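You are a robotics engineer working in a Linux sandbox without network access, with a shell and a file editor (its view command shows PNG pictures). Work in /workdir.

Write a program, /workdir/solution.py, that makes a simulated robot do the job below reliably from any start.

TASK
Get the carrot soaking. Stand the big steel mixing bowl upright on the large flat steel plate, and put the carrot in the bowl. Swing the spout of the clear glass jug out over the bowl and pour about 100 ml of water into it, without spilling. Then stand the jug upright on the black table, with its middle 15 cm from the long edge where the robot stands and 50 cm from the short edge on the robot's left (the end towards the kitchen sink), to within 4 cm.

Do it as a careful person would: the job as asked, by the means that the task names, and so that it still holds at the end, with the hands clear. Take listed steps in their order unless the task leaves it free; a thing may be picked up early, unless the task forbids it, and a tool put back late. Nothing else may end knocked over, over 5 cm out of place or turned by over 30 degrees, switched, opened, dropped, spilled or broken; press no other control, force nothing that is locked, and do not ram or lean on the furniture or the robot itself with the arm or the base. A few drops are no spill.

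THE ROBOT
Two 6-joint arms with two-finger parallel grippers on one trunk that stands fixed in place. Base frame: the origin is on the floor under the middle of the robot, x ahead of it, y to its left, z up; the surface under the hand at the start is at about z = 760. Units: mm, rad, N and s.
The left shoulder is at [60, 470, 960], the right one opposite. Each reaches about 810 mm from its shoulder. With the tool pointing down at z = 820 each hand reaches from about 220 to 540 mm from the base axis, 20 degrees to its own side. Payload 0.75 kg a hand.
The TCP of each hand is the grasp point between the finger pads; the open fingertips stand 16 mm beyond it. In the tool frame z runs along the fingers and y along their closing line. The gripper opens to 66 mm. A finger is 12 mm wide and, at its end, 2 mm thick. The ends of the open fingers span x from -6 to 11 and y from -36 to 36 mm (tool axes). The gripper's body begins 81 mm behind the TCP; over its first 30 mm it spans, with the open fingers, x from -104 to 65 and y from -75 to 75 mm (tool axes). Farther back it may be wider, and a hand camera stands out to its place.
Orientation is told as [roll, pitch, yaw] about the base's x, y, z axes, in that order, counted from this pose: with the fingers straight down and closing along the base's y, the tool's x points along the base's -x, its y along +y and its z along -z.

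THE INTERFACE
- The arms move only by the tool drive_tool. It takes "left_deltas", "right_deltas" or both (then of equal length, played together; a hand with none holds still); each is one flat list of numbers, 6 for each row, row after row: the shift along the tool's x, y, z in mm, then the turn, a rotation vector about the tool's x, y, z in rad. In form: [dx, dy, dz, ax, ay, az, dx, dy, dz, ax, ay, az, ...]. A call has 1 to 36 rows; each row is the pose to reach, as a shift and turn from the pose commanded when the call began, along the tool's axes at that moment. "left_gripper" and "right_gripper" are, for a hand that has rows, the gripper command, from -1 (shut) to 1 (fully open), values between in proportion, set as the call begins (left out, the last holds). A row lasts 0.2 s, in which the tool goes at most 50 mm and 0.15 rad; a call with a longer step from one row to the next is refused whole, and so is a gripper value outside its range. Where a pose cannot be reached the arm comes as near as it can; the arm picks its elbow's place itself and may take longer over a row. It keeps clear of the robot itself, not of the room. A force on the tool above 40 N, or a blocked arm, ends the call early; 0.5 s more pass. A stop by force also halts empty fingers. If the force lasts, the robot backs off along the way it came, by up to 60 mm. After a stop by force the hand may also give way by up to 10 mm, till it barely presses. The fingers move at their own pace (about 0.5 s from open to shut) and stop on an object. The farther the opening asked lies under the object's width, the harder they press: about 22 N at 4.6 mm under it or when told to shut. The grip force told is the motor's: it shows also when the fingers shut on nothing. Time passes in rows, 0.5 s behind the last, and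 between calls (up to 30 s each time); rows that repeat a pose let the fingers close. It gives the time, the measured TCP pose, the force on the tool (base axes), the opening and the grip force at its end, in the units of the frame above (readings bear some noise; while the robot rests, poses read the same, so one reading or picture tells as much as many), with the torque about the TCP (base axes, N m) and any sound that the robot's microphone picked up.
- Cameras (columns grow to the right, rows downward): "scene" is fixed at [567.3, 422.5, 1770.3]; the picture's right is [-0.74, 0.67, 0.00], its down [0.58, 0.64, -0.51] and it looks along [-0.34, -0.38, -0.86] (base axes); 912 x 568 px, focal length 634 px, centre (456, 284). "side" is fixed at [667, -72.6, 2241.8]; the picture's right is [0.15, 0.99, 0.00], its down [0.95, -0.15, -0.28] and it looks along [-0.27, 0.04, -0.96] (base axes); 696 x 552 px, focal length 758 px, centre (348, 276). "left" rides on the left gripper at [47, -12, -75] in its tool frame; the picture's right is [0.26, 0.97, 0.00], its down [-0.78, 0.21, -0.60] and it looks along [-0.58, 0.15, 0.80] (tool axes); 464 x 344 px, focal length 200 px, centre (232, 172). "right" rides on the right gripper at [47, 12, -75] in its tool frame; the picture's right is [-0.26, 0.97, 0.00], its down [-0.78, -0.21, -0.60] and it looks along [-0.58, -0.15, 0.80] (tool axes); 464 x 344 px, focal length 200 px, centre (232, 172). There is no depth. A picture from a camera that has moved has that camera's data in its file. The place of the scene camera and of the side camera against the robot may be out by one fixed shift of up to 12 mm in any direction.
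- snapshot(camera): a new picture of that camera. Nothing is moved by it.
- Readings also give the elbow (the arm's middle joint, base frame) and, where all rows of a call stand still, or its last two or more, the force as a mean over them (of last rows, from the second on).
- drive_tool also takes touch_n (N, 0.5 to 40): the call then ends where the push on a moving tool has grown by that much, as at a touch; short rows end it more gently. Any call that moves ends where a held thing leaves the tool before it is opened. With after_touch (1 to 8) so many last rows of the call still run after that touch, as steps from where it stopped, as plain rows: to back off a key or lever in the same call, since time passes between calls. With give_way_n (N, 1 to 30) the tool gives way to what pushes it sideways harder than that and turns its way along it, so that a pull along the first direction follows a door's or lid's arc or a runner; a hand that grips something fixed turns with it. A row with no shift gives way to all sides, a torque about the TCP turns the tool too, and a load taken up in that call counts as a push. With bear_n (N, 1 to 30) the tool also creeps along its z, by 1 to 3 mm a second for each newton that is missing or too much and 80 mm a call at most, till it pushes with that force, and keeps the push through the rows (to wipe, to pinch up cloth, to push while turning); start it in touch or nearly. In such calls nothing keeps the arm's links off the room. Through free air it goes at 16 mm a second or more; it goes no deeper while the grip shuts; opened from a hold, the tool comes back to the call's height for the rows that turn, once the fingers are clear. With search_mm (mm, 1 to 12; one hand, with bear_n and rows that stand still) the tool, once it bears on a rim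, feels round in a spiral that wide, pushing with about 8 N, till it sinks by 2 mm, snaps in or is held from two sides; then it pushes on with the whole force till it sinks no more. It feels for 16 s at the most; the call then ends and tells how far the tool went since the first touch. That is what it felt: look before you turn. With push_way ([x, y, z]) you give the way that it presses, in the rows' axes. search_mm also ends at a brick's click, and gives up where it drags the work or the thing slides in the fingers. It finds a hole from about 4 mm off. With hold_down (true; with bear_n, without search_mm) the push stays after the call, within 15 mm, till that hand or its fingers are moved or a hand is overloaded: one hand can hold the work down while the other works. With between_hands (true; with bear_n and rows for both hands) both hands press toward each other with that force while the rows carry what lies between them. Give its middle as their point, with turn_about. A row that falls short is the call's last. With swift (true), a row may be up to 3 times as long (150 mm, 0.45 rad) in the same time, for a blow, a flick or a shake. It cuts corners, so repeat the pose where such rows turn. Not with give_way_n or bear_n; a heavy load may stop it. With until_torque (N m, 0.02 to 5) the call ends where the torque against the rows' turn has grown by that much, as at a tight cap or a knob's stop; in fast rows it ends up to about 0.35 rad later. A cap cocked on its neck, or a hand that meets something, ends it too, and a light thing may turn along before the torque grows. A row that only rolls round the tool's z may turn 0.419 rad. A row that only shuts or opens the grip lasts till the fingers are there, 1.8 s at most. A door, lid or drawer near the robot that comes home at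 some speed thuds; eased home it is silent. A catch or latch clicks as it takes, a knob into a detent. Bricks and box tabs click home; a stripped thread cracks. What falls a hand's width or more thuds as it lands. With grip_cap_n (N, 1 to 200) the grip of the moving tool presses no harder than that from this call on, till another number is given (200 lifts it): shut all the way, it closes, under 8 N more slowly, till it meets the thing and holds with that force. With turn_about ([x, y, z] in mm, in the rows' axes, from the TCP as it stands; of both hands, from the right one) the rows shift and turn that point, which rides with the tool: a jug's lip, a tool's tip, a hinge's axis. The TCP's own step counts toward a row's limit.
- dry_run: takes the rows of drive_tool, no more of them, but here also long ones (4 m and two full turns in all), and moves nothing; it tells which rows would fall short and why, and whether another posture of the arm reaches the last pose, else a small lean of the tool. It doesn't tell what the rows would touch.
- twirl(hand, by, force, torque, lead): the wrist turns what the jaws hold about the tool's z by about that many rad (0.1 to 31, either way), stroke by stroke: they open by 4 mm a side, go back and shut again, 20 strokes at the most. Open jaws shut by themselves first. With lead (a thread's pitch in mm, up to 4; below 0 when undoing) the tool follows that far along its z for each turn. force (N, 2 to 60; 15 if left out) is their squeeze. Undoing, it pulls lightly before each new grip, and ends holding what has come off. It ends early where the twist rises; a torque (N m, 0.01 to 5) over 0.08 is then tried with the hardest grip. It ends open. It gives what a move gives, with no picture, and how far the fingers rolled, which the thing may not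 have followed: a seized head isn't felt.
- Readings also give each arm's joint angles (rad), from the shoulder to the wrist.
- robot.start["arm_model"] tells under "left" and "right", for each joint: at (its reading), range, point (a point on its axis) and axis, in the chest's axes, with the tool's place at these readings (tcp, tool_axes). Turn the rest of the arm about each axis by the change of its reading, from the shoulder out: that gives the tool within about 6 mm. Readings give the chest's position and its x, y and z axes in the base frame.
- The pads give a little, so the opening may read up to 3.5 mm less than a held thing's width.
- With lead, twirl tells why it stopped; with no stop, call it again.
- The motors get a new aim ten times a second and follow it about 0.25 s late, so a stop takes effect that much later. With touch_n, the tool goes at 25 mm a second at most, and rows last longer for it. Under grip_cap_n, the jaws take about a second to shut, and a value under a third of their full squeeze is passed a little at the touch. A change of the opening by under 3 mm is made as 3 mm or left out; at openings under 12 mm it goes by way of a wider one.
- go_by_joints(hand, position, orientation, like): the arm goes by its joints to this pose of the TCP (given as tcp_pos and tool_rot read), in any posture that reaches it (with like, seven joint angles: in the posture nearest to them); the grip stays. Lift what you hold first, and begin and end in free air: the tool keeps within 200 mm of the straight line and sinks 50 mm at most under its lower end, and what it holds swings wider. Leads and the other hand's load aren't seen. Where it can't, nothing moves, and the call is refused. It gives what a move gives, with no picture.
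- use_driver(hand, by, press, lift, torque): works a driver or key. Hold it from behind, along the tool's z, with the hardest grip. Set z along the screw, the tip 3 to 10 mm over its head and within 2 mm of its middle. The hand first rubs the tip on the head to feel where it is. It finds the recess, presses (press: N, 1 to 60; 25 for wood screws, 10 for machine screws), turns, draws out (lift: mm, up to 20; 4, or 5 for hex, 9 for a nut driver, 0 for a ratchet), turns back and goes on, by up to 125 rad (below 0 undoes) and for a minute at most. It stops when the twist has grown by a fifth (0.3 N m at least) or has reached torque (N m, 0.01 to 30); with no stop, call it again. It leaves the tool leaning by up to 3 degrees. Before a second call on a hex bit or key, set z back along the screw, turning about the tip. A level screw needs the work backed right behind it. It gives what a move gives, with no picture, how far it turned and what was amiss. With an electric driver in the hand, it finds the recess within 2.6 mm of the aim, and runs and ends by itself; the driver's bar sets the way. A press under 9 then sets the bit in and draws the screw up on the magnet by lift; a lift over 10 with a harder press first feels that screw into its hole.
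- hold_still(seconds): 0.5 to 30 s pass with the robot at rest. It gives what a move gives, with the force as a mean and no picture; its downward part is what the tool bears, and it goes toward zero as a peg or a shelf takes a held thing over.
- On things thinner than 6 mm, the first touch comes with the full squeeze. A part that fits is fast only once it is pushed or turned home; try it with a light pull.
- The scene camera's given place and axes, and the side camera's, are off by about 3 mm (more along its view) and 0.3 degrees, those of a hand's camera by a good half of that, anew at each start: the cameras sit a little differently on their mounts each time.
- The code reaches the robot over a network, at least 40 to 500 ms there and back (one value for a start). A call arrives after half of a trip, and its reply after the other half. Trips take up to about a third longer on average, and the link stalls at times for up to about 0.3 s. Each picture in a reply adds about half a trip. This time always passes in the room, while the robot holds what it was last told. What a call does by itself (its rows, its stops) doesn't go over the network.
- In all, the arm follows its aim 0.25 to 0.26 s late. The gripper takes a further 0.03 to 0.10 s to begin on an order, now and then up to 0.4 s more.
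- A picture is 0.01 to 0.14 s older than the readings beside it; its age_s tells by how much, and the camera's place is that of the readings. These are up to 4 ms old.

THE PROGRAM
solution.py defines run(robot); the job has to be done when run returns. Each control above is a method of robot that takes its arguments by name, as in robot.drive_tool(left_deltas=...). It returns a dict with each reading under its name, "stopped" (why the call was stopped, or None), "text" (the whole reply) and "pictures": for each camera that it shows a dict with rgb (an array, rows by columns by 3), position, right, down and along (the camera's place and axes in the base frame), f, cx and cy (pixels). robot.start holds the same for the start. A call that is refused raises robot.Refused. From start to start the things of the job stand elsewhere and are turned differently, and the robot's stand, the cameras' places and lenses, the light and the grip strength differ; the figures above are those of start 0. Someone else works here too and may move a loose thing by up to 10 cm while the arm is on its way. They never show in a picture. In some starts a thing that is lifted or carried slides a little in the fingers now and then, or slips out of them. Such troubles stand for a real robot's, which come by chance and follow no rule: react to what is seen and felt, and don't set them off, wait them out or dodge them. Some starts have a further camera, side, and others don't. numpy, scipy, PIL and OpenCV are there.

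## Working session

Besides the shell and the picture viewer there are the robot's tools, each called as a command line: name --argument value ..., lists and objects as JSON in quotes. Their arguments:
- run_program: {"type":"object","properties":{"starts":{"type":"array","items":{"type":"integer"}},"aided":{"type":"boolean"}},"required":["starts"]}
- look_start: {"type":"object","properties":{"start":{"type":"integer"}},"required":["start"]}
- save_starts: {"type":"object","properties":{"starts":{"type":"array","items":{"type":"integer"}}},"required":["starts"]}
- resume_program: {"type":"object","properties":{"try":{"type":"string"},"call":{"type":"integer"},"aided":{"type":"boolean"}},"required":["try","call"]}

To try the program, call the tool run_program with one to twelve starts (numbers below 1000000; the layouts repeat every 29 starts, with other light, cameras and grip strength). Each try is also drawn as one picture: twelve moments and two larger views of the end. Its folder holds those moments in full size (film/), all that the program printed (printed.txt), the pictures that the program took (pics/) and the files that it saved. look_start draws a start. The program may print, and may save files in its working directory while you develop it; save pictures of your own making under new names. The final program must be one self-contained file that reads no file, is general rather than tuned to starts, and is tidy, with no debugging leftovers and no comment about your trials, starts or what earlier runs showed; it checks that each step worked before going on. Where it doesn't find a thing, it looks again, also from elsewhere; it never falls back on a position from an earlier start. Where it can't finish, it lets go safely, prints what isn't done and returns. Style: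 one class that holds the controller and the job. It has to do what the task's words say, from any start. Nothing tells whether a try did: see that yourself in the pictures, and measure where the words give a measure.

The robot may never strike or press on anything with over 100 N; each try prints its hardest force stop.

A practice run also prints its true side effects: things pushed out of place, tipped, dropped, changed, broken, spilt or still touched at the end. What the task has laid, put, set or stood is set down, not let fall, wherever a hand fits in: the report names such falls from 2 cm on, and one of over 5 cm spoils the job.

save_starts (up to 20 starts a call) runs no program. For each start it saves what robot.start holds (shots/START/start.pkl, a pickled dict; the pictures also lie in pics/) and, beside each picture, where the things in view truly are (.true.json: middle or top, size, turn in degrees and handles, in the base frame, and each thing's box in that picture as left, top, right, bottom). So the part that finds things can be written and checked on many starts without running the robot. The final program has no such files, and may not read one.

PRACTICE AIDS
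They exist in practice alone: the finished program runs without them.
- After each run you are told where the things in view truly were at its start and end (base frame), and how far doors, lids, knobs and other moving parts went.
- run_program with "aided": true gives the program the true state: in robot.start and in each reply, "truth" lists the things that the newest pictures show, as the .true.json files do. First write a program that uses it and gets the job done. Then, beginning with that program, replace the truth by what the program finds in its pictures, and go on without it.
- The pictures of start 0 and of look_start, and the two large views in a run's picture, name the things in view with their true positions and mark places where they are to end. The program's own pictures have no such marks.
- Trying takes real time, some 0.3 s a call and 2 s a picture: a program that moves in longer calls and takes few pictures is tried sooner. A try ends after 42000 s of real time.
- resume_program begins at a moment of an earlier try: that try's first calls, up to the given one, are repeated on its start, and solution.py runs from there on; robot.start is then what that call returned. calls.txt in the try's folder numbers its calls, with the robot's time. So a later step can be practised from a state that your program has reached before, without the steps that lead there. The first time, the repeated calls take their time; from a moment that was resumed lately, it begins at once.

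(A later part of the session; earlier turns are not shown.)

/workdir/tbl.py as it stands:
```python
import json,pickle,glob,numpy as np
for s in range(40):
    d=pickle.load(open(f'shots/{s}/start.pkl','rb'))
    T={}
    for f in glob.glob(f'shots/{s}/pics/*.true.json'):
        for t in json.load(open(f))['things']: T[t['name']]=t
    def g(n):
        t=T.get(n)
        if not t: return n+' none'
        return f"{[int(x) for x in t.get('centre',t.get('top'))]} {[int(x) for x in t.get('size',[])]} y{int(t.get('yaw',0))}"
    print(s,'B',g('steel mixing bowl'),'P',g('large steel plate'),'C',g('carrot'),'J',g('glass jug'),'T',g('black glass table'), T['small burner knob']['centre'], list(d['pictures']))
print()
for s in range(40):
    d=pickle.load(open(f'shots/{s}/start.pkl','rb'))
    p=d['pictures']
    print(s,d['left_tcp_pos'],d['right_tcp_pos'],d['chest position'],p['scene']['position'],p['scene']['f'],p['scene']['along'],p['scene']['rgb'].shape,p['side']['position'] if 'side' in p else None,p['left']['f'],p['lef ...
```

```bash
cd /workdir; sed -i "s/T\['small burner knob'\]\['centre'\]/T.get('small burner knob',{}).get('centre')/" tbl.py; python3 tbl.py | tail -n +25
```

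```text
24 B [320, -269, 822] [260, 256, 125] y180 P [399, 35, 772] [250, 246, 24] y-175 C [341, -497, 776] [167, 33, 32] y-10 J [317, 282, 873] [179, 124, 226] y-86 T [350, -150, 760] [1220, 230] y90 None ['scene', 'right', 'left', 'side']
25 B [330, -173, 822] [260, 256, 125] y78 P [370, 120, 772] [250, 246, 24] y90 C [390, -432, 776] [167, 33, 32] y171 J [307, 384, 873] [179, 124, 226] y-83 T [350, -50, 760] [1220, 230] y90 [510.0, 213.0, 843.0] ['scene', 'right', 'left', 'side']
26 B [339, -152, 822] [260, 256, 125] y89 P [370, 120, 772] [250, 246, 24] y90 C [285, -337, 776] [167, 33, 32] y176 J [303, 348, 873] [179, 124, 226] y2 T [350, -50, 760] [1220, 230] y90 [510.0, 213.0, 843.0] ['scene', 'right', 'left', 'side']
27 B [410, -200, 822] [260, 256, 125] y90 P [420, 70, 772] [250, 246, 24] y90 C [378, -489, 776] [167, 33, 32] y-113 J [341, 331, 873] [179, 124, 226] y101 T [400, -100, 760] [1220, 230] y90 [560.0, 163.0, 843.0] ['scene', 'right', 'left', 'side']
28 B [346, -279, 822] [260, 256, 125] y-93 P [355, 1, 772] [250, 246, 24] y88 C [306, -539, 776] [167, 33, 32] y-1 J [291, 320, 873] [179, 124, 226] y-96 T [350, -150, 760] [1220, 230] y90 [510.0, 113.0, 843.0] ['scene', 'right', 'left', 'side']
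29 B [360, -200, 822] [260, 256, 125] y90 P [370, 70, 772] [250, 246, 24] y90 C [352, -434, 776] [167, 33, 32] y73 J [386, 285, 873] [179, 124, 226] y-180 T [350, -100, 760] [1220, 230] y90 [510.0, 163.0, 843.0] ['scene', 'right', 'left', 'side']
30 B [360, -200, 822] [260, 256, 125] y90 P [331, 76, 772] [250, 246, 24] y4 C [334, -441, 776] [167, 33, 32] y-91 J [297, 310, 873] [179, 124, 226] y179 T [350, -100, 760] [1220, 230] y90 [510.0, 163.0, 843.0] ['scene', 'right', 'left', 'side']
31 B [360, -250, 822] [260, 256, 125] y90 P [370, 20, 772] [250, 246, 24] y90 C [378, -468, 776] [167, 33, 32] y165 J [290, 224, 873] [179, 124, 226] y-3 T [350, -150, 760] [1220, 230] y90 [510.0, 113.0, 843.0] ['scene', 'right', 'left', 'side']
32 B [410, -200, 822] [260, 256, 125] y90 P [420, 70, 772] [250, 246, 24] y90 C [441, -410, 776] [167, 33, 32] y33 J [436, 285, 873] [179, 124, 226] y-180 T [400, -100, 760] [1220, 230] y90 [560.0, 163.0, 843.0] ['scene', 'right', 'left', 'side']
33 B [360, -223, 822] [260, 256, 125] y4 P [390, 79, 772] [250, 246, 24] y-83 C [280, -470, 776] [167, 33, 32] y-1 J [302, 337, 873] [179, 124, 226] y-79 T [350, -100, 760] [1220, 230] y90 [510.0, 163.0, 843.0] ['scene', 'right', 'left', 'side']
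34 B [360, -200, 822] [260, 256, 125] y90 P [337, 77, 772] [250, 246, 24] y-88 C [263, -440, 776] [167, 33, 32] y123 J [386, 285, 873] [179, 124, 226] y-180 T [350, -100, 760] [1220, 230] y90 [510.0, 163.0, 843.0] ['scene', 'right', 'left', 'side']
35 B [323, -169, 822] [260, 256, 125] y84 P [363, 176, 772] [250, 246, 24] y179 C [338, -375, 776] [167, 33, 32] y-158 J [290, 398, 873] [179, 124, 226] y8 T [350, 0, 760] [1220, 230] y90 [510.0, 263.0, 843.0] ['scene', 'right', 'left', 'side']
36 B [358, -111, 822] [260, 256, 125] y2 P [331, 180, 772] [250, 246, 24] y91 C [291, -393, 776] [167, 33, 32] y108 J [386, 385, 873] [179, 124, 226] y-180 T [350, 0, 760] [1220, 230] y90 [510.0, 263.0, 843.0] ['scene', 'right', 'left', 'side']
37 B [360, -200, 822] [260, 256, 125] y90 P [370, 70, 772] [250, 246, 24] y90 C [323, -427, 776] [167, 33, 32] y83 J [386, 285, 873] [179, 124, 226] y-180 T [350, -100, 760] [1220, 230] y90 [510.0, 163.0, 843.0] ['scene', 'right', 'left', 'side']
38 B [360, -200, 822] [260, 256, 125] y90 P [370, 70, 772] [250, 246, 24] y90 C [332, -466, 776] [167, 33, 32] y-83 J [386, 285, 873] [179, 124, 226] y-180 T [350, -100, 760] [1220, 230] y90 [510.0, 163.0, 843.0] ['scene', 'right', 'left', 'side']
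39 B [360, -200, 822] [260, 256, 125] y90 P [370, 70, 772] [250, 246, 24] y90 C [365, -512, 776] [167, 33, 32] y-48 J [386, 285, 873] [179, 124, 226] y-180 T [350, -100, 760] [1220, 230] y90 [510.0, 163.0, 843.0] ['scene', 'right', 'left', 'side']

0 [278.7, 80.5, 1090.7] [295.6, -195.7, 1131.7] [-0.1, -0.1, 959.9] [ 567.3  422.5 1770.3] 633.5 [-0.3449 -0.3792 -0.8586] (568, 912, 3) [ 667.   -72.6 2241.8] 199.7 (344, 464, 3)
1 [283.3, 63.4, 1089.7] [312.8, -166.0, 1091.4] [-0.1, 0.1, 960.0] [ 850.7 -585.7 1529.1] 639.3 [-0.5524  0.5084 -0.6606] (568, 912, 3) [ 399.7  245.2 1888.3] 199.7 (344, 464, 3)
2 [288.8, 28.5, 1089.5] [393.1, -316.1, 1091.6] [-0.1, -0.2, 960.0] [ 518.6  541.3 1708.3] 642.5 [-0.3014 -0.5304 -0.7923] (568, 912, 3) [ 404.8  287.2 2254.2] 199.7 (344, 464, 3)
3 [283.0, 67.7, 1090.2] [266.4, -116.1, 1091.0] [-0.0, 0.2, 960.1] [ 951.4 -558.9 1504.3] 697.4 [-0.5877  0.5301 -0.6112] (568, 912, 3) [ 380.2  170.2 1916. ] 199.7 (344, 464, 3)
4 [286.9, 45.7, 1090.0] [310.7, -170.5, 1113.5] [-0.1, 0.1, 960.0] [ 984.   205.3 1600. ] 780.3 [-0.7513 -0.1996 -0.6291] (568, 912, 3) [ 536.5 -150.4 1901.5] 199.7 (344, 464, 3)
5 [276.3, 88.1, 1091.0] [306.6, -177.5, 1135.7] [0.1, -0.1, 960.0] [ 603.5  416.4 1749.2] 642.3 [-0.3867 -0.3755 -0.8423] (568, 912, 3) [ 360.2   47.7 2282.4] 199.7 (344, 464, 3)
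6 [267.7, 113.5, 1090.8] [272.3, -99.8, 1091.0] [-0.0, 0.2, 959.9] [ 756.3  327.7 1755.2] 691.6 [-0.5346 -0.2592 -0.8043] (568, 912, 3) [ 552.1  -42.7 2262.7] 199.7 (344, 464, 3)
7 [295.1, 195.9, 1146.5] [273.2, -97.3, 1090.6] [-0.0, -0.0, 960.0] [ 842.   375.1 1673.6] 740.5 [-0.61   -0.3013 -0.7329] (568, 912, 3) [ 546.5   89.9 2269.8] 199.7 (344, 464, 3)
8 [283.6, 62.5, 1089.8] [344.1, -237.2, 1091.5] [0.2, 0.0, 960.1] [ 968.4  107.4 1639.1] 780.3 [-0.7396 -0.1193 -0.6624] (568, 912, 3) [ 227.1  152.2 1909. ] 199.7 (344, 464, 3)
9 [281.3, 70.9, 1090.3] [286.8, -208.3, 1129.7] [0.1, -0.0, 959.9] [ 796.5  347.3 1709.1] 756.8 [-0.5634 -0.3176 -0.7627] (568, 912, 3) [ 581.5   92.6 2267.2] 199.7 (344, 464, 3)
10 [276.9, 87.3, 1090.8] [347.2, -233.5, 1091.2] [-0.1, 0.0, 960.0] [ 589.8  410.5 1806.6] 664.5 [-0.3408 -0.3636 -0.867 ] (568, 912, 3) [ 632.3  -15.  2294.8] 199.7 (344, 464, 3)
11 [280.5, 76.0, 1116.4] [305.4, -180.0, 1114.2] [-0.0, -0.0, 959.9] [1368.2 -213.7 1635.7] 780.3 [-0.829   0.1543 -0.5376] (568, 912, 3) [ 400.9  174.8 2238.1] 199.7 (344, 464, 3)
12 [279.2, 79.2, 1089.9] [256.2, -135.8, 1130.2] [-0.1, 0.0, 960.2] [1121.5 -379.7 1934.7] 780.3 [-0.6222  0.2582 -0.7391] (568, 912, 3) [ 645.4   72.7 1861.1] 199.7 (344, 464, 3)
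13 [303.1, 184.7, 1092.1] [269.9, -106.5, 1091.4] [-0.0, -0.1, 960.0] [ 564.1  518.  1767.9] 579.8 [-0.3263 -0.4104 -0.8515] (568, 912, 3) [ 717.   166.8 2232. ] 199.7 (344, 464, 3)
14 [287.8, 41.5, 1090.1] [301.4, -186.0, 1091.6] [0.1, 0.0, 960.1] [ 604.4  476.4 1739.3] 636.0 [-0.3787 -0.4333 -0.8178] (568, 912, 3) [ 196.3  457.7 2199.7] 199.7 (344, 464, 3)
15 [281.2, 71.4, 1090.2] [303.9, -182.0, 1091.5] [0.0, 0.0, 960.1] [ 336.5  545.4 1729.9] 575.1 [-0.1079 -0.5317 -0.84  ] (568, 912, 3) [ 406.8  -12.7 1936.6] 199.7 (344, 464, 3)
16 [270.0, 106.8, 1091.0] [278.2, -81.6, 1090.5] [-0.0, 0.3, 959.9] [ 515.8  502.3 1737.2] 577.3 [-0.2953 -0.4336 -0.8513] (568, 912, 3) [ 546.4  -48.9 2245.6] 199.7 (344, 464, 3)
17 [271.0, 104.9, 1090.6] [273.7, -96.2, 1126.1] [0.0, -0.2, 960.0] [ 885.2 -368.6 1673.7] 636.8 [-0.5547  0.3471 -0.7562] (568, 912, 3) [ 573.8  252.6 1877.5] 199.7 (344, 464, 3)
18 [289.9, 21.9, 1089.8] [305.3, -286.4, 1112.5] [0.2, 0.0, 960.0] [1041.4  117.5 1566.7] 780.3 [-0.7912 -0.1555 -0.5915] (568, 912, 3) [ 147.7  104.5 1895.9] 199.7 (344, 464, 3)
19 [287.5, 40.3, 1089.6] [311.1, -280.3, 1151.9] [-0.0, 0.0, 959.8] [ 930.   192.3 1680.7] 752.1 [-0.6834 -0.2344 -0.6914] (568, 912, 3) [ 599.5   74.8 2275.4] 199.7 (344, 464, 3)
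20 [285.7, 53.3, 1089.9] [340.4, -243.0, 1091.2] [-0.1, 0.2, 959.9] [1150.1  275.1 1938. ] 780.3 [-0.6697 -0.2118 -0.7118] (568, 912, 3) [ 509.   104.  2268.9] 199.7 (344, 464, 3)
21 [280.0, 76.9, 1090.4] [295.8, -195.0, 1092.1] [0.1, -0.0, 959.9] [ 807.5  496.3 1610.3] 716.5 [-0.577  -0.4638 -0.6723] (568, 912, 3) [ 732.7  234.9 2200.6] 199.7 (344, 464, 3)
22 [272.8, 99.8, 1090.5] [300.7, -187.2, 1091.1] [0.0, 0.0, 960.1] [ 584.7  983.9 1746. ] 780.3 [-0.2727 -0.7335 -0.6226] (568, 912, 3) [ 507.    57.6 1934.5] 199.7 (344, 464, 3)
23 [284.0, 60.9, 1089.8] [261.4, -125.5, 1134.1] [0.2, 0.1, 960.0] [ 510.6  549.8 1685.5] 602.3 [-0.3002 -0.5163 -0.8021] (568, 912, 3) [ 183.7  -56.7 2277.1] 199.7 (344, 464, 3)
24 [300.3, 470.4, 1151.2] [281.3, -214.7, 1156.3] [-0.0, -0.1, 960.0] [ 720.2 -733.3 1551.5] 512.5 [-0.4154  0.6145 -0.6707] (568, 912, 3) [ 686.3  -77.3 1905.7] 199.7 (344, 464, 3)
25 [259.7, 129.3, 1091.2] [264.8, -119.0, 1115.5] [-0.0, 0.0, 960.2] [ 590.8  550.4 1758.3] 616.1 [-0.3473 -0.4658 -0.8139] (568, 912, 3) [ 632.2  169.7 2273.6] 199.7 (344, 464, 3)
26 [264.5, 119.0, 1091.5] [265.4, -115.7, 1115.3] [0.1, -0.0, 960.0] [1287.8 -353.2 1597.8] 780.3 [-0.7882  0.3188 -0.5265] (568, 912, 3) [ 441.5 -148.9 2206. ] 199.7 (344, 464, 3)
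27 [280.2, 76.4, 1089.8] [298.0, -191.8, 1132.0] [0.1, -0.0, 960.1] [ 438.3  767.5 2031.8] 780.3 [-0.0993 -0.5436 -0.8334] (568, 912, 3) [ 579.    87.8 1935. ] 199.7 (344, 464, 3)
28 [287.2, 44.1, 1090.3] [317.8, -272.7, 1121.5] [0.2, -0.0, 960.0] [1119.6  620.2 1743.7] 780.3 [-0.662  -0.4685 -0.585 ] (568, 912, 3) [ 453.3  -22.  1953.5] 199.7 (344, 464, 3)
29 [278.7, 79.8, 1090.6] [304.7, -180.8, 1092.3] [-0.0, 0.1, 960.0] [1050.2 -121.9 1576.5] 764.8 [-0.7646  0.0867 -0.6386] (568, 912, 3) [ 568.9  151.5 1881.6] 199.7 (344, 464, 3)
30 [282.0, 69.5, 1090.2] [313.4, -165.3, 1091.4] [0.1, -0.1, 960.0] [ 801.1 -471.3 1664.6] 601.3 [-0.499   0.4151 -0.7607] (568, 912, 3) [ 505.3  205.9 2247.8] 199.7 (344, 464, 3)
31 [286.1, 50.3, 1089.8] [280.6, -217.0, 1125.8] [-0.2, -0.0, 960.1] [ 602.1  425.2 1761.2] 678.2 [-0.3738 -0.4089 -0.8325] (568, 912, 3) [ 559.5 -184.8 1905.9] 199.7 (344, 464, 3)
32 [284.3, 61.4, 1090.2] [304.9, -179.8, 1091.4] [0.1, -0.0, 960.0] [ 761.8  705.6 1973.9] 780.3 [-0.3495 -0.5076 -0.7875] (568, 912, 3) [ 481.3   29.7 1927.9] 199.7 (344, 464, 3)
33 [283.4, 62.9, 1090.6] [290.8, -202.3, 1129.2] [0.1, 0.1, 960.0] [ 991.9  223.  1583.7] 780.3 [-0.7594 -0.2157 -0.6138] (568, 912, 3) [ 356.6 -219.1 2275.8] 199.7 (344, 464, 3)
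34 [270.9, 104.6, 1091.3] [297.4, -192.5, 1091.5] [0.2, -0.0, 960.1] [ 445.3  531.8 1716.7] 594.5 [-0.2282 -0.4991 -0.8359] (568, 912, 3) [ 753.4   69.2 2195.8] 199.7 (344, 464, 3)
35 [301.0, 188.1, 1091.6] [264.5, -119.2, 1130.5] [0.0, 0.1, 960.1] [ 746.4  425.6 1715.2] 644.1 [-0.5251 -0.3428 -0.779 ] (568, 912, 3) [ 398.7 -102.4 2282.4] 199.7 (344, 464, 3)
36 [348.6, 231.7, 1091.8] [284.0, -61.8, 1090.3] [-0.1, 0.1, 960.0] [ 489.1  527.8 1761.8] 555.7 [-0.2561 -0.4222 -0.8696] (568, 912, 3) [ 539.8  -77.4 2272.5] 199.7 (344, 464, 3)
37 [277.7, 84.9, 1115.8] [300.2, -187.5, 1120.0] [-0.1, 0.0, 960.0] [1037.1  153.3 1544.4] 780.3 [-0.8035 -0.1666 -0.5716] (568, 912, 3) [ 640.7 -107.9 2238.7] 199.7 (344, 464, 3)
38 [281.3, 71.4, 1090.2] [306.7, -177.4, 1139.3] [0.0, 0.0, 960.0] [ 592.3  428.3 1766.8] 650.5 [-0.3692 -0.3793 -0.8484] (568, 912, 3) [ 681.2   26.4 2248.1] 199.7 (344, 464, 3)
39 [279.4, 79.6, 1117.4] [300.5, -187.8, 1092.1] [-0.0, -0.0, 960.1] [ 795.5  411.6 1700.5] 738.0 [-0.5393 -0.385  -0.749 ] (568, 912, 3) [ 588.1  224.2 2270.2] 199.7 (344, 464, 3)
```

```bash
cd /workdir; mkdir -p v; cat > mont.py <<'E'
import sys,pickle,numpy as np,cv2
def mont(ims,cols,scale=1):
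    h=max(i.shape[0] for i in ims);w=max(i.shape[1] for i in ims)
    rows=(len(ims)+cols-1)//cols
    M=np.zeros((rows*h,cols*w,3),np.uint8)
    for k,i in enumerate(ims): M[k//cols*h:k//cols*h+i.shape[0],k%cols*w:k%cols*w+i.shape[1]]=i
    if scale!=1: M=cv2.resize(M,None,fx=scale,fy=scale,interpolation=cv2.INTER_AREA if scale<1 else cv2.INTER_CUBIC)
    return M
if __name__=='__main__':
    cam=sys.argv[1]; ss=[int(x) for x in sys.argv[4:]]
    ims=[]
    for s in ss:
        i=pickle.load(open(f'shots/{s}/start.pkl','rb'))['pictures'][cam]['rgb'][:,:,::-1].copy()
        cv2.putText(i,str(s),(5,25),0,0.9,(0,255,255),2); ims.append(i)
    cv2.imwrite('v/m.png',mont(ims,int(sys.argv[2]),float(sys.argv[3])))
E
python3 mont.py scene 2 1 1 2 4 6 11 22; cp v/m.png v/m1.png; python3 mont.py side 3 0.9 1 2 4 24 27 28
```

```text
(no output)
```

View /workdir/v/m1.png

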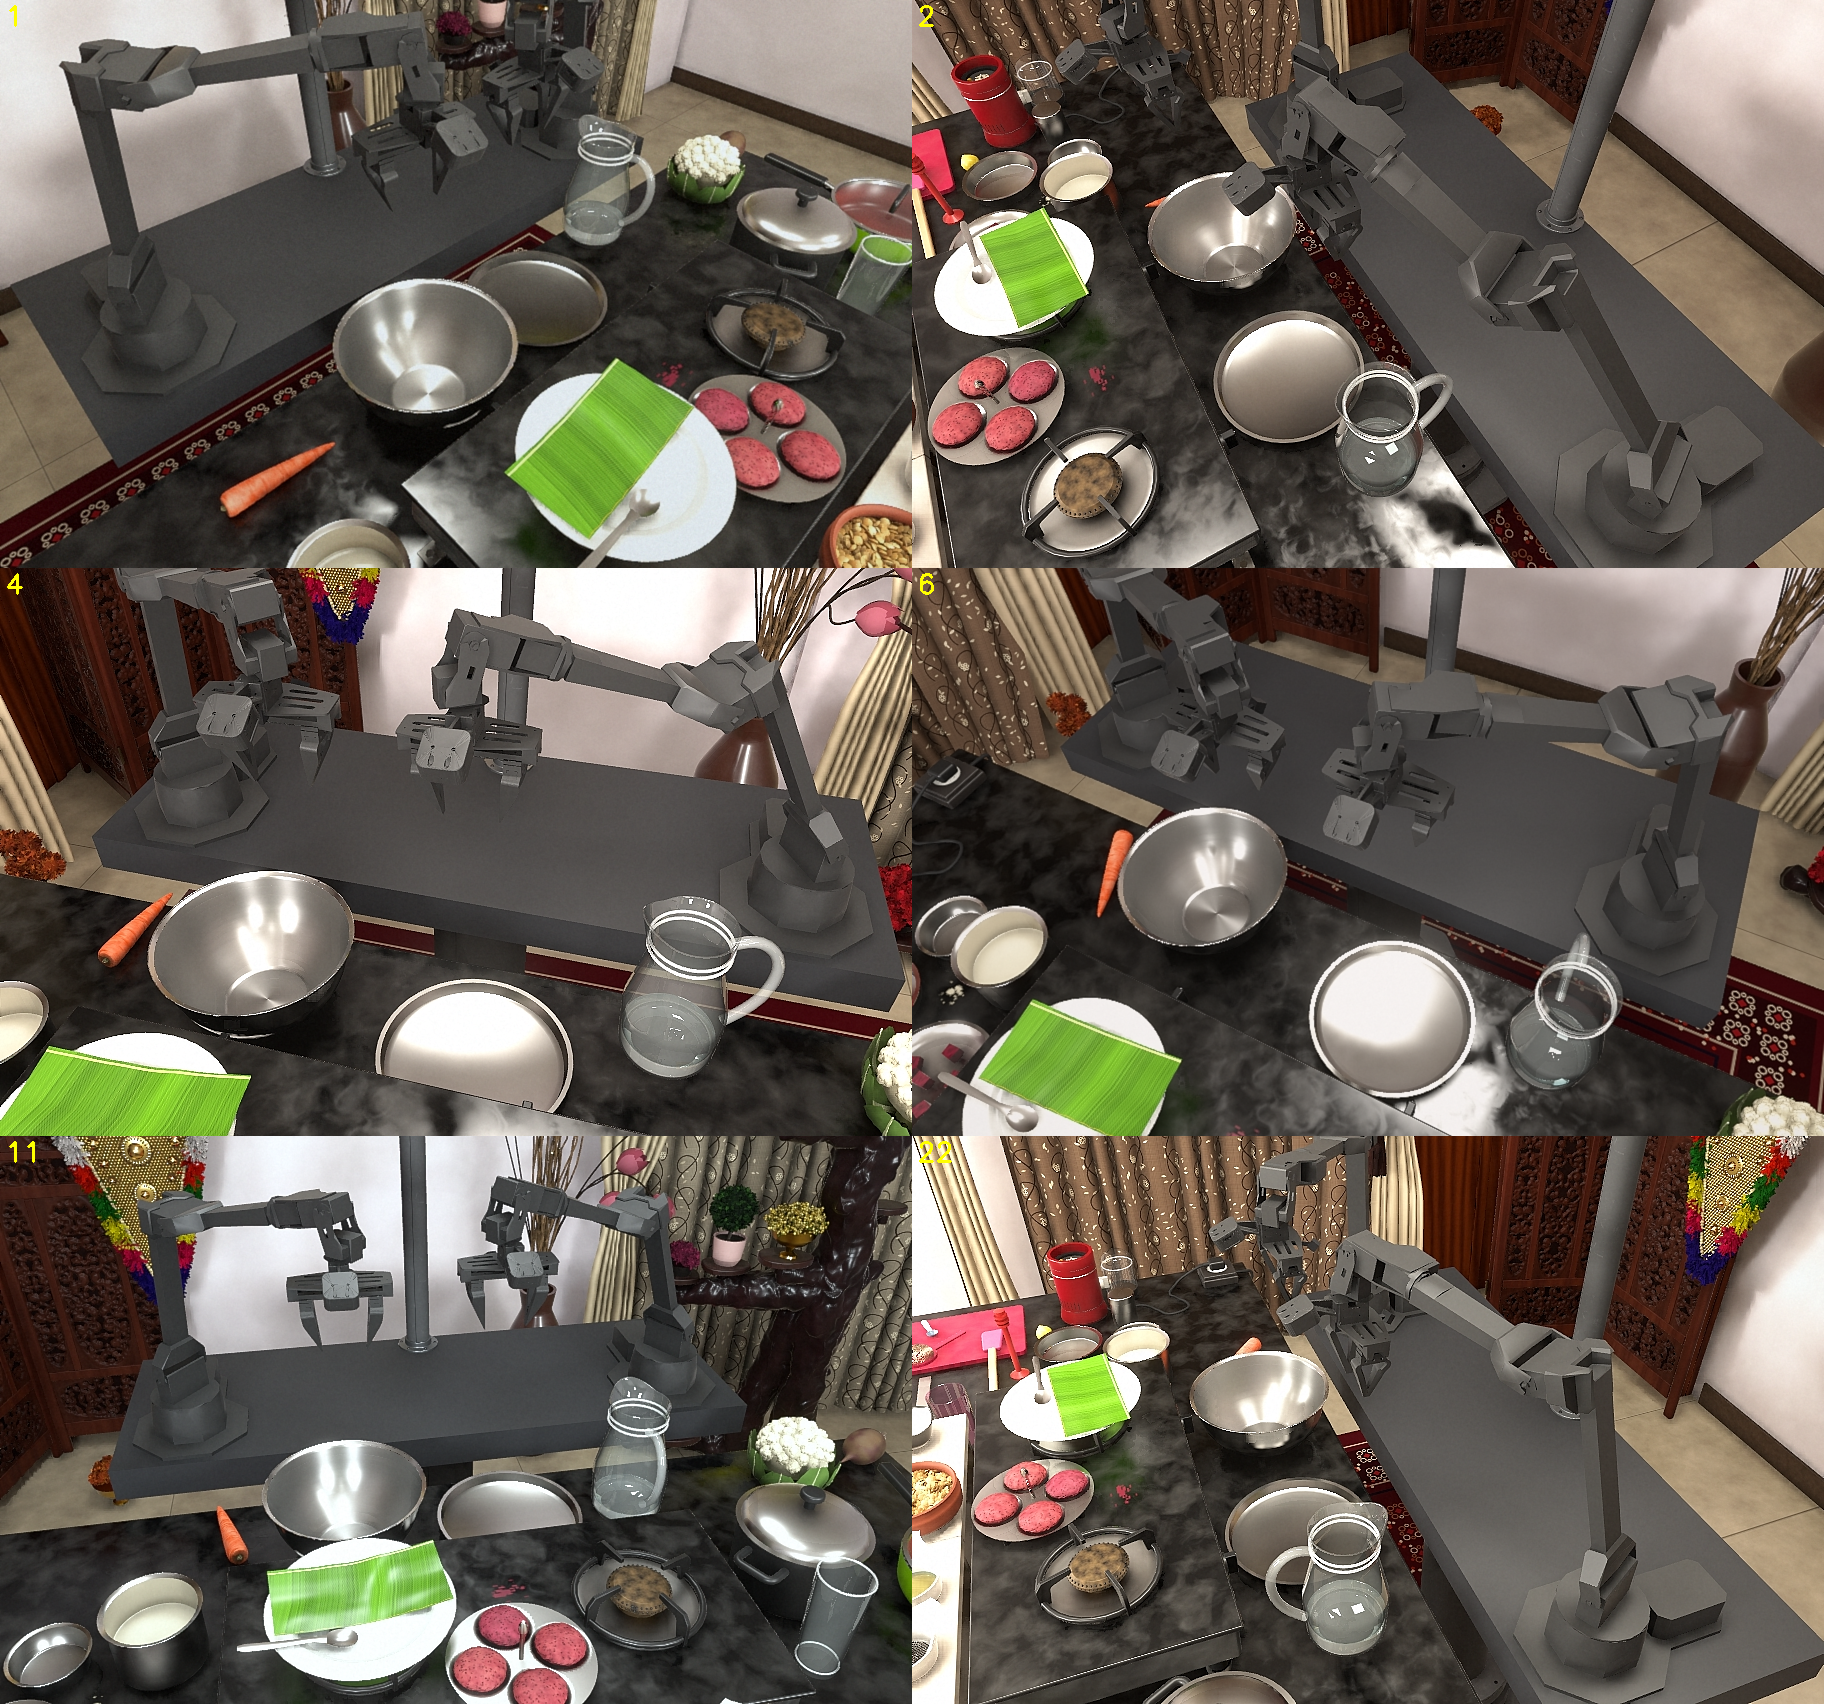

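View /workdir/v/m.png

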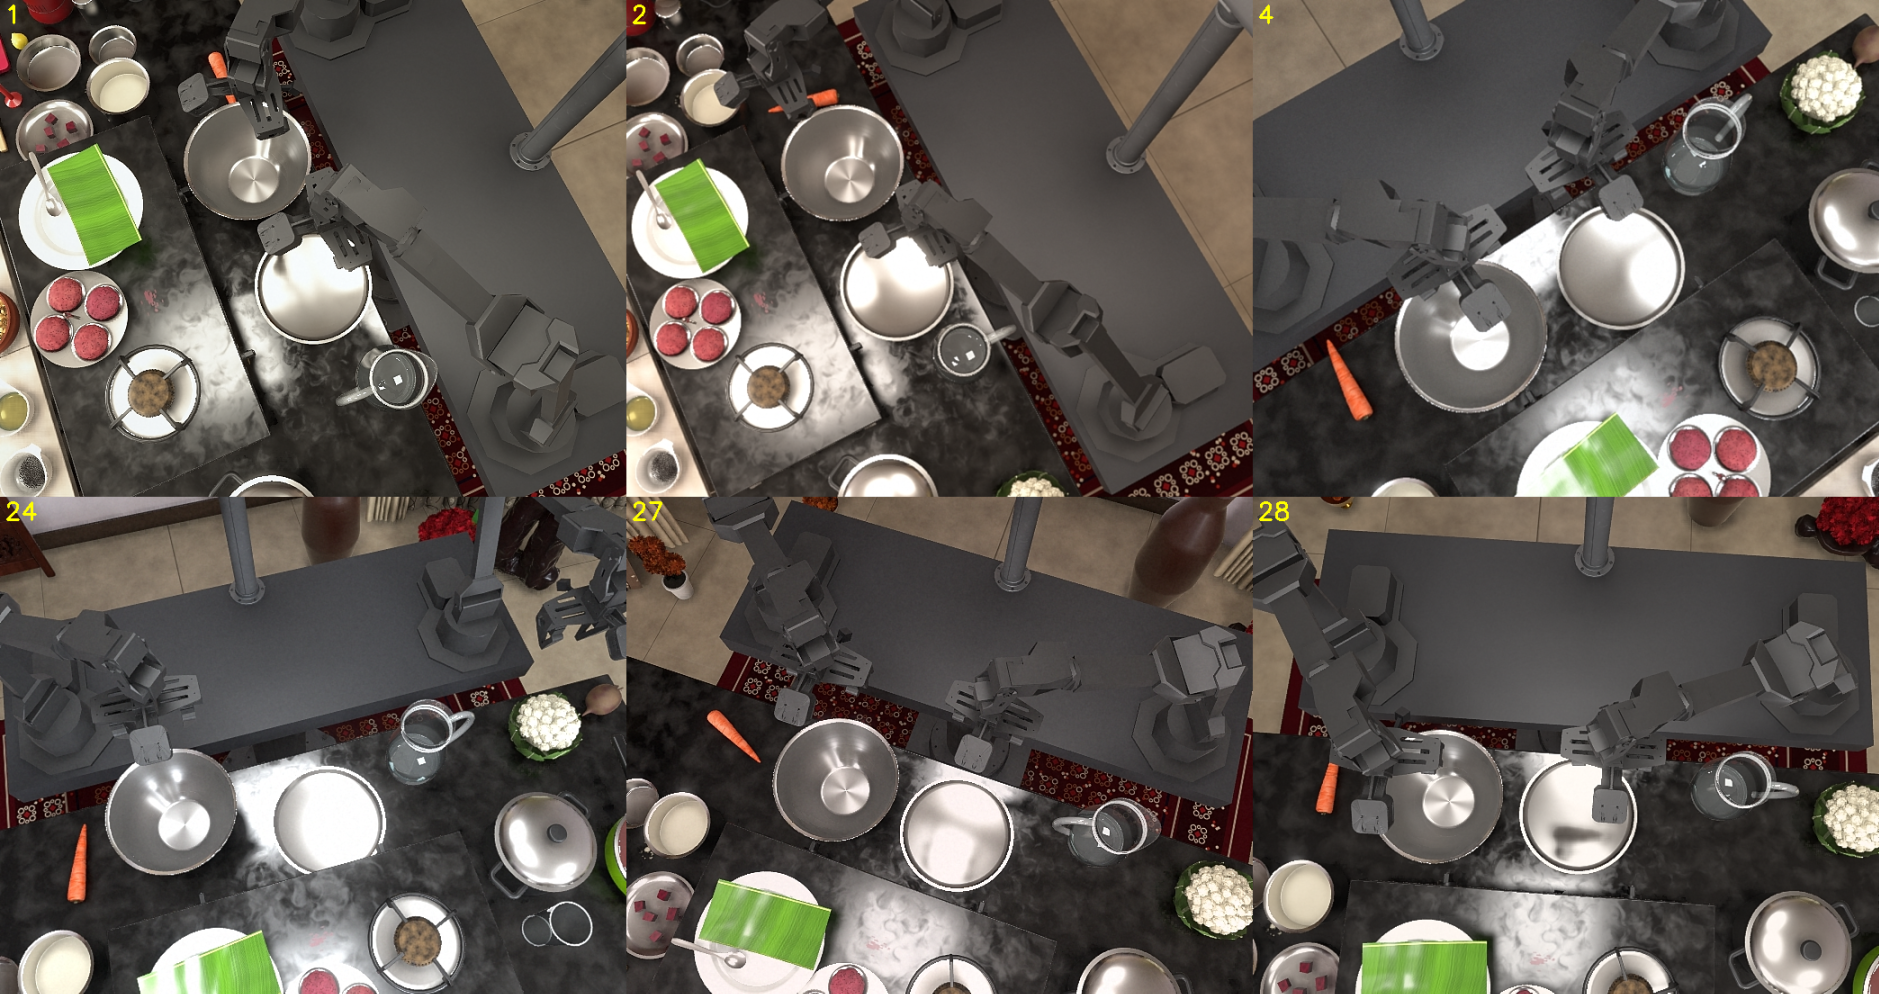

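```bash
cd /workdir; cat > kin.py <<'E'
import numpy as np
from scipy.spatial.transform import Rotation as Rot
DOWN=np.diag([-1.,1.,-1.])
def rv(v): return Rot.from_rotvec(v).as_matrix()
def Rz(a): return rv([0,0,a])
def Ry(a): return rv([0,a,0])
def Rx(a): return rv([a,0,0])
def logR(R): return Rot.from_matrix(R).as_rotvec()
def rpy2R(r): return Rot.from_euler('xyz',r).as_matrix()@DOWN
def R2rpy(R): return Rot.from_matrix(R@DOWN.T).as_euler('xyz')
def unit(v): v=np.asarray(v,float); return v/np.linalg.norm(v)
def frame(z,x):
    z=unit(z); x=np.asarray(x,float); x=unit(x-z*(x@z)); return np.column_stack([x,np.cross(z,x),z])
class Arm:
    def __init__(s,start,h):
        m=start['arm_model'][h]; c=np.array(start['chest position']); s.idx=[0,1,3,4,5,6]
        s.at=np.array(m['at'])[s.idx]; s.rng=np.array(m['range'])[s.idx]
        s.pt=np.array(m['point'])[s.idx]+c; s.ax=np.array(m['axis'])[s.idx]; s.ax/=np.linalg.norm(s.ax,axis=1)[:,None]
        s.tcp=np.array(m['tcp'])+c; s.R0=Rot.from_matrix(np.array(m['tool_axes']).T).as_matrix()
    def fk(s,q,full=False):
        R=np.eye(3); t=np.zeros(3); P=[];A=[]
        for i in range(6):
            P.append(R@s.pt[i]+t);A.append(R@s.ax[i])
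            r=rv(s.ax[i]*(q[i]-s.at[i])); t=t+R@(s.pt[i]-r@s.pt[i]); R=R@r
        if full: return R@s.tcp+t,R@s.R0,np.array(P),np.array(A)
        return R@s.tcp+t,R@s.R0
    def ik(s,p,R,q,n=60):
        q=np.array(q,float)
        for _ in range(n):
            p0,R0,P,A=s.fk(q,True)
            e=np.r_[p-p0,200*logR(R@R0.T)]
            if np.linalg.norm(e)<0.3: break
            J=np.vstack([np.cross(A,p0-P).T,200*A.T])
            dq=np.linalg.solve(J.T@J+30*np.eye(6),J.T@e); m=np.abs(dq).max()
            if m>0.4: dq*=0.4/m
            q=np.clip(q+dq,s.rng[:,0],s.rng[:,1])
        return q,np.linalg.norm(e)
E
cat > lib.py <<'E'
import sys; sys.path.insert(0,'/workdir')
from kin import *
import pickle,json
class Ctl:
    def __init__(s,robot):
        s.r=robot; s.st=robot.start; s.log=[]
        try: s.arm={h:Arm(robot.start,h) for h in ('left','right')}
        except Exception as e: s.arm=None
        s.n=0
    def upd(s,r):
        s.st=r; return r
    def pose(s,h): return np.array(s.st[h+'_tcp_pos']),rpy2R(s.st[h+'_tool_rot'])
    def q(s,h): return np.array(s.st[h+'_joint angles'])[[0,1,3,4,5,6]]
    def brief(s,h,tag=''):
        r=s.st; print(tag,'t',r['time_s'],h,r[h+'_tcp_pos'],r[h+'_tool_rot'],'F',r[h+'_force'],'T',r[h+'_wrist_torque'],'w',r[h+'_gripper_width'],r[h+'_grasp_force'],'q',np.round(s.q(h),3).tolist(),r['stopped'],{k:v for k,v in r.items() if 'sound' in k})
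    def rows(s,h,poses,step=30,astep=0.1):
        p0,R0=s.pose(h); pc,Rc=p0,R0; out=[]
        for p,R in poses:
            w=logR(R@Rc.T); n=max(1,int(np.ceil(max(np.linalg.norm(p-pc)/step,np.linalg.norm(w)/astep))))
            for k in range(1,n+1): out.append((pc+(p-pc)*k/n,rv(w*k/n)@Rc))
            pc,Rc=p,R
        return out
    def play(s,h,path,grip=None,**kw):
        p0,R0=s.pose(h)
        while path:
            part,path=path[:36],path[36:]
            d=[]
            for p,R in part: d+=list(R0.T@(p-p0))+list(logR(R0.T@R))
            a={h+'_deltas':[float(x) for x in d]}
            if grip is not None: a[h+'_gripper']=grip
            r=s.upd(s.r.drive_tool(**a,**kw)); p0,R0=part[-1]
            if r['stopped']: print('STOP',r['stopped']); break
        return s.st
    def move(s,h,p,R=None,step=30,astep=0.1,grip=None,fix=0,**kw):
        if R is None: R=s.pose(h)[1]
        p=np.array(p,float)
        s.play(h,s.rows(h,[(p,R)],step,astep),grip,**kw)
        for _ in range(fix):
            if s.st['stopped']: break
            p0,R0=s.pose(h)
            if np.linalg.norm(p-p0)<1.5 and np.linalg.norm(logR(R@R0.T))<0.01: break
            s.play(h,s.rows(h,[(p,R)],step,astep))
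        return s.st
    def grip(s,h,g,n=5,**kw):
        return s.upd(s.r.drive_tool(**{h+'_deltas':[0.]*6*n,h+'_gripper':g},**kw))
    def joints(s,h,p,R,q=None):
        kw={}
        if q is not None: kw['like']=[float(x) for x in np.insert(q,2,0)]
        return s.upd(s.r.go_by_joints(hand=h,position=[float(x) for x in p],orientation=[float(x) for x in R2rpy(R)],**kw))
    def snap(s,cam,tag=''):
        r=s.r.snapshot(camera=cam); pic=r['pictures'][cam]
        s.log.append(dict(tag=tag,cam=cam,pic=pic,st={k:v for k,v in s.st.items() if k not in('pictures','arm_model')},snap={k:v for k,v in r.items() if k!='pictures'}))
        return pic
    def save(s,name='log.pkl'): pickle.dump(s.log,open(name,'wb'))
    def truth(s,name):
        for t in s.st['truth']['things'] if isinstance(s.st['truth'],dict) else s.st['truth']:
            if name in t['name']: return t
CAM={'left':(np.array([47,-12,-75.]),np.array([[0.26,0.97,0],[-0.78,0.21,-0.6],[-0.58,0.15,0.8]]).T),
     'right':(np.array([47,12,-75.]),np.array([[-0.26,0.97,0],[-0.78,-0.21,-0.6],[-0.58,-0.15,0.8]]).T)}
E
cat > solution.py <<'E'
import sys,os; sys.path.insert(0,'/workdir')
from lib import *
def run(robot):
    print(os.getcwd()); print(dir(robot))
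    print(robot.start['truth'])
    c=Ctl(robot)
    c.brief('left')
    r=c.move('left',[250,100,1100],DOWN); print(r['text']); print(r.keys(), r['pictures'].keys())
    r=robot.snapshot(camera='left'); print(r['text']); print(r.keys())
    # side view of jug
    for tag,p,R in [('a',[330,130,1000],Rz(np.pi/2)@DOWN),('b',[350,150,950],Rz(np.pi/2)@Ry(-0.3)@DOWN),('c',[350,150,900],Rz(np.pi/2)@Ry(-0.3)@DOWN),('d',[350,150,1100],Rz(np.pi/2)@DOWN),('e',[350,280,1100],Rz(np.pi/2)@DOWN),('f',[300,650,1150],Rz(np.pi/2)@DOWN),('g',[300,750,1150],Rz(np.pi/2)@DOWN)]:
        c.move('left',p,R); c.brief('left',tag); c.snap('left',tag)
    c.snap('scene');c.snap('side')
    c.save()
E
```

```text
(no output)
```

run_program --starts '[0]' --aided true

```text
start 0: the program ran to its end; ended at 19 s after 18 calls; force stops 0; side effects: none; picture: runs/003_start0/film.png
truly, at the start (base frame, mm): steel mixing bowl middle [360.0, -200.0, 822.0], turned 90.0 degrees; large steel plate middle [370.0, 70.0, 772.0], turned 90.0 degrees; carrot middle [352.0, -434.0, 776.0], turned 73.0 degrees; glass jug middle [386.0, 285.0, 873.0], turned -180.0 degrees; black glass table top [350.0, -100.0, 760.0], turned 90.0 degrees; small burner knob middle [510.0, 163.0, 843.0], turned to 0.0 degrees (shut 0.0, open 160.0); big burner knob middle [510.0, -197.0, 843.0], turned to 0.0 degrees (shut 0.0, open 160.0); banana leaf middle [659.0, -197.0, 950.0], its own corners [[721.0, -299.0, 954.0], [702.0, -86.0, 955.0], [598.0, -95.0, 959.0], [616.0, -308.0, 958.0]], 100% lying open; white plate middle [685.0, -197.0, 944.0], turned 90.0 degrees
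truly, at the end (base frame, mm): steel mixing bowl middle [360.0, -200.0, 822.0], turned 90.0 degrees; large steel plate middle [370.0, 70.0, 772.0], turned 90.0 degrees; carrot middle [352.0, -434.0, 776.0], turned 73.0 degrees; glass jug middle [386.0, 285.0, 873.0], turned -180.0 degrees; black glass table top [350.0, -100.0, 760.0], turned 90.0 degrees; cauliflower middle [330.0, 615.0, 826.0], turned 90.0 degrees; big burner knob middle [510.0, -197.0, 843.0], turned to 0.0 degrees (shut 0.0, open 160.0); beetroot middle [300.0, 780.0, 793.0], turned 110.0 degrees; banana leaf middle [659.0, -197.0, 950.0], its own corners [[721.0, -299.0, 954.0], [702.0, -86.0, 955.0], [598.0, -95.0, 959.0], [616.0, -308.0, 958.0]], 100% lying open; white plate middle [685.0, -197.0, 944.0], turned 90.0 degrees
truly, parts that move: small burner knob turns from 0 (shut) to 160 (open) degrees: 0 at the start, 0 to 0 on the way, 0 at the end; big burner knob turns from 0 (shut) to 160 (open) degrees: 0 at the start, 0 to 0 on the way, 0 at the end
9, 0.342, 1.0, 0.002, 1.812, 1.058] None {}
time_s: 1.1
left_tcp_pos: [252.9, 96.8, 1092.3]
left_tool_rot: [0.014, 0.009, -0.002]
left_force: [11.9, -19.1, 9.7]
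left_wrist_torque: [0.35, 0.18, -0.04]
left_gripper_width: 66.0
left_grasp_force: 0.0
left_joint angles: [1.093, 0.237, 0.0, 1.15, 0.002, 1.772, 1.091]
left_elbow: [119.1, 356.0, 1237.1]
right_tcp_pos: [295.6, -195.7, 1131.7]
right_tool_rot: [-0.005, 0.006, 0.002]
right_force: [-1.1, -1.8, -1.6]
right_wrist_torque: [0.01, -0.02, 0.01]
right_gripper_width: 66.0
right_grasp_force: 0.0
right_joint angles: [0.86, 0.042, 0.0, 1.279, 0.002, 1.827, 0.859]
right_elbow: [107.2, -415.1, 1256.8]
left joints allow a turn about the tool's z of: [4.014, -1.92]
chest position: [-0.1, -0.1, 959.9]
chest axes: [[1.0, 0.0, 0.0], [0.0, 1.0, 0.0], [0.0, 0.0, 1.0]]
dict_keys(['stopped', 'text', 'time_s', 'left_tcp_pos', 'left_tool_rot', 'left_force', 'left_wrist_torque', 'left_gripper_width', 'left_grasp_force', 'left_joint angles', 'left_elbow', 'right_tcp_pos', 'right_tool_rot', 'right_force', 'right_wrist_torque', 'right_gripper_width', 'right_grasp_force', 'right_joint angles', 'right_elbow', "left joints allow a turn about the tool's z of", 'chest position', 'chest axes', 'truth', 'pictures']) dict_keys([])
taken
dict_keys(['stopped', 'text', 'taken', 'truth', 'pictures'])
a t 5.2 left [326.6, 131.7, 1015.9] [-0.016, 0.031, 1.567] F [0.6, -2.9, 7.7] T [0.34, 0.19, -0.04] w 66.0 0.0 q [0.899, 0.223, 1.426, 0.009, 1.456, 2.464] None {}
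b t 6.9 left [349.0, 152.6, 945.1] [0.005, -0.299, 1.572] F [-11.2, 16.4, -4.4] T [-0.36, -0.16, -0.08] w 66.0 0.1 q [0.913, 0.445, 1.358, -0.175, 1.58, 2.505] None {}
c t 8.2 left [352.7, 148.0, 905.4] [0.0, -0.297, 1.573] F [3.1, -3.4, 6.5] T [0.2, 0.25, 0.08] w 66.0 0.0 q [0.915, 0.501, 1.401, -0.18, 1.477, 2.524] None {}
d t 10.6 left [351.1, 147.3, 1076.6] [0.023, -0.038, 1.573] F [-0.8, 0.2, -9.1] T [-0.25, -0.31, 0.05] w 66.0 0.0 q [0.841, 0.307, 1.103, -0.009, 1.775, 2.412] None {}
e t 12.6 left [350.1, 278.8, 1109.4] [-0.005, 0.015, 1.571] F [13.1, -9.7, 10.1] T [0.28, 0.26, 0.04] w 66.0 0.1 q [0.576, -0.037, 1.45, 0.01, 1.716, 2.149] None {}
f t 16.1 left [295.8, 653.1, 1145.1] [-0.015, 0.03, 1.569] F [-9.6, -8.1, -13.1] T [0.33, -0.28, 0.06] w 66.0 0.0 q [-0.684, -0.162, 1.466, 0.037, 1.845, 0.895] None {}
g t 17.8 left [300.7, 749.7, 1149.7] [-0.004, 0.004, 1.571] F [-10.6, -13.1, -13.7] T [0.27, -0.26, 0.0] w 66.0 0.1 q [-0.864, 0.086, 1.161, 0.007, 1.897, 0.709] None {}
```

```bash
cd /workdir; ls runs/003_start0 runs/003_start0/*/; head -c 2500 runs/003_start0/printed.txt; cat runs/003_start0/calls.txt; cat > showlog.py <<'E'
import sys,pickle,cv2,glob,numpy as np
from mont import mont
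def rundir(a):
    return glob.glob(f'/workdir/runs/{int(a):03d}_*')[0]
def load(a): return pickle.load(open(rundir(a)+'/log.pkl','rb'))
if __name__=='__main__':
    L=load(sys.argv[1]); cols=int(sys.argv[2]); sc=float(sys.argv[3])
    idx=[int(x) for x in sys.argv[4:]] or range(len(L))
    ims=[]
    for k in idx:
        i=L[k]['pic']['rgb'][:,:,::-1].copy(); i=cv2.resize(i,None,fx=sc,fy=sc,interpolation=cv2.INTER_CUBIC if sc>1 else cv2.INTER_AREA)
        cv2.putText(i,f"{k} {L[k]['tag']}",(5,18),0,0.6,(0,255,255),2); ims.append(i)
    cv2.imwrite('/workdir/v/m.png',mont(ims,cols))
E
python3 showlog.py 3 2 2 0 1 2 4 5 6
```

```text
runs/003_start0:
calls.txt
film
film.png
log.pkl
pics
printed.txt
solution.py

runs/003_start0/film/:
00_0s.png
01_0s.png
02_5s.png
03_5s.png
04_11s.png
05_11s.png
06_16s.png
07_16s.png
08_18s.png
09_18s.png
10_19s.png
11_19s.png

runs/003_start0/pics/:
000_left.json
000_left.png
000_right.json
000_right.png
000_scene.json
000_scene.png
000_side.json
000_side.png
002_left.json
002_left.png
005_left.json
005_left.png
007_left.json
007_left.png
009_left.json
009_left.png
012_left.json
012_left.png
014_left.json
014_left.png
017_left.json
017_left.png
019_left.json
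019_left.png
020_scene.json
020_scene.png
021_side.json
021_side.png
/workdir/runs/003_start0
['Refused', '__class__', '__copy__', '__deepcopy__', '__delattr__', '__dict__', '__dir__', '__doc__', '__eq__', '__firstlineno__', '__format__', '__ge__', '__getattr__', '__getattribute__', '__getstate__', '__gt__', '__hash__', '__init__', '__init_subclass__', '__le__', '__lt__', '__module__', '__ne__', '__new__', '__reduce__', '__reduce_ex__', '__repr__', '__setattr__', '__sizeof__', '__static_attributes__', '__str__', '__subclasshook__', '__weakref__', '_answer', '_n', 'start']
[{'name': 'steel mixing bowl', 'centre': [360.0, -200.0, 822.0], 'size': [260.0, 256.0, 125.0], 'yaw': 90.0, 'tilt': 0, 'foot_top_z': [760.0, 885.0]}, {'name': 'large steel plate', 'centre': [370.0, 70.0, 772.0], 'size': [250.0, 246.0, 24.0], 'yaw': 90.0, 'tilt': 0, 'foot_top_z': [760.0, 784.0]}, {'name': 'carrot', 'centre': [352.0, -434.0, 776.0], 'size': [167.0, 33.0, 32.0], 'yaw': 73.0, 'tilt': 0, 'foot_top_z': [760.0, 792.0]}, {'name': 'glass jug', 'centre': [386.0, 285.0, 873.0], 'size': [179.0, 124.0, 226.0], 'yaw': -180.0, 'tilt': 0, 'foot_top_z': [760.0, 986.0]}, {'name': 'black glass table', 'top': [350.0, -100.0, 760.0], 'size': [1220.0, 230.0], 'yaw': 90.0}, {'name': 'small burner knob', 'centre': [510.0, 163.0, 843.0], 'handles': [[501.0, 163.0, 843.0]], 'moves': 'turns', 'axis': [-1.0, 0.0, 0.0], 'pivot': [520.0, 163.0, 843.0], 'now': 0.0, 'shut_open': [0.0, 160.0]}, {'name': 'big burner knob', 'centre': [510.0, -197.0, 843.0], 'handles': [[501.0, -197.0, 843.0]], 'moves': 'turns', 'axis': [-1.0, 0.0, 0.0], 'pivot': [520.0, -197.0, 843.0], 'now': 0.0, 'shut_open': [0.0, 160.0]}, {'name': 'banana leaf', 'centre': [659.0, -197.0, 950.0], 'corners': [[598.0, -95.0, 959.0], [616.0, -308.0, 958.0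], [721.0, -299.0, 954.0], [702.0, -86.0, 955.0]], 'top_z': 959.0, 'own_corners': [[721.0, -299.0, 954.0], [702.0, -86.0, 955.0], [598.0, -95.0, 959.0], [616.0, -308.0, 958.0]], 'lies_open': 1.0}, {'name': 'white plate', 'centre': [685.0, -197.0, 944.0], 'size': [230.0, 230.0, 22.0], 'yaw': 90.0, 'tilt': 0, 'foot_top_z': [933.0, 955.0]}]
 t 0.0 left [278.7, 80.5, 1090.7] [0.011, 0.007, -0.002] F [0.2, 0.5, 0.2] T [0.01, 0.02, 0.01] w 66.0 0.1 q [1.059, 0.342, 1.0, 0.002, 1.812, 1.058] None {}
time_s: 1.1
left_tcp_pos: [252.9, 96.8, 1092.3]
left_tool_rot: [0.014, 0.009, -0.002]
left_force: [11.9, -19.1, 9.7]
left_wrist_torque: [0.35, 0.18, -0.04]
left_gripper_width: 66.0
left_grasp_force: 0.0
left_joint angles: [1.093, 0.237, 0.0, 1.15, 0.002, 1.772, 1.091]
1 1.1 s drive_tool
2 1.2 s snapshot
3 5.2 s drive_tool
4 5.3 s snapshot
5 6.9 s drive_tool
6 7.0 s snapshot
7 8.2 s drive_tool
8 8.4 s snapshot
9 10.6 s drive_tool
10 10.8 s snapshot
11 12.6 s drive_tool
12 12.7 s snapshot
13 16.1 s drive_tool
14 16.3 s snapshot
15 17.8 s drive_tool
16 18.0 s snapshot
17 18.2 s snapshot
18 18.5 s snapshot
```

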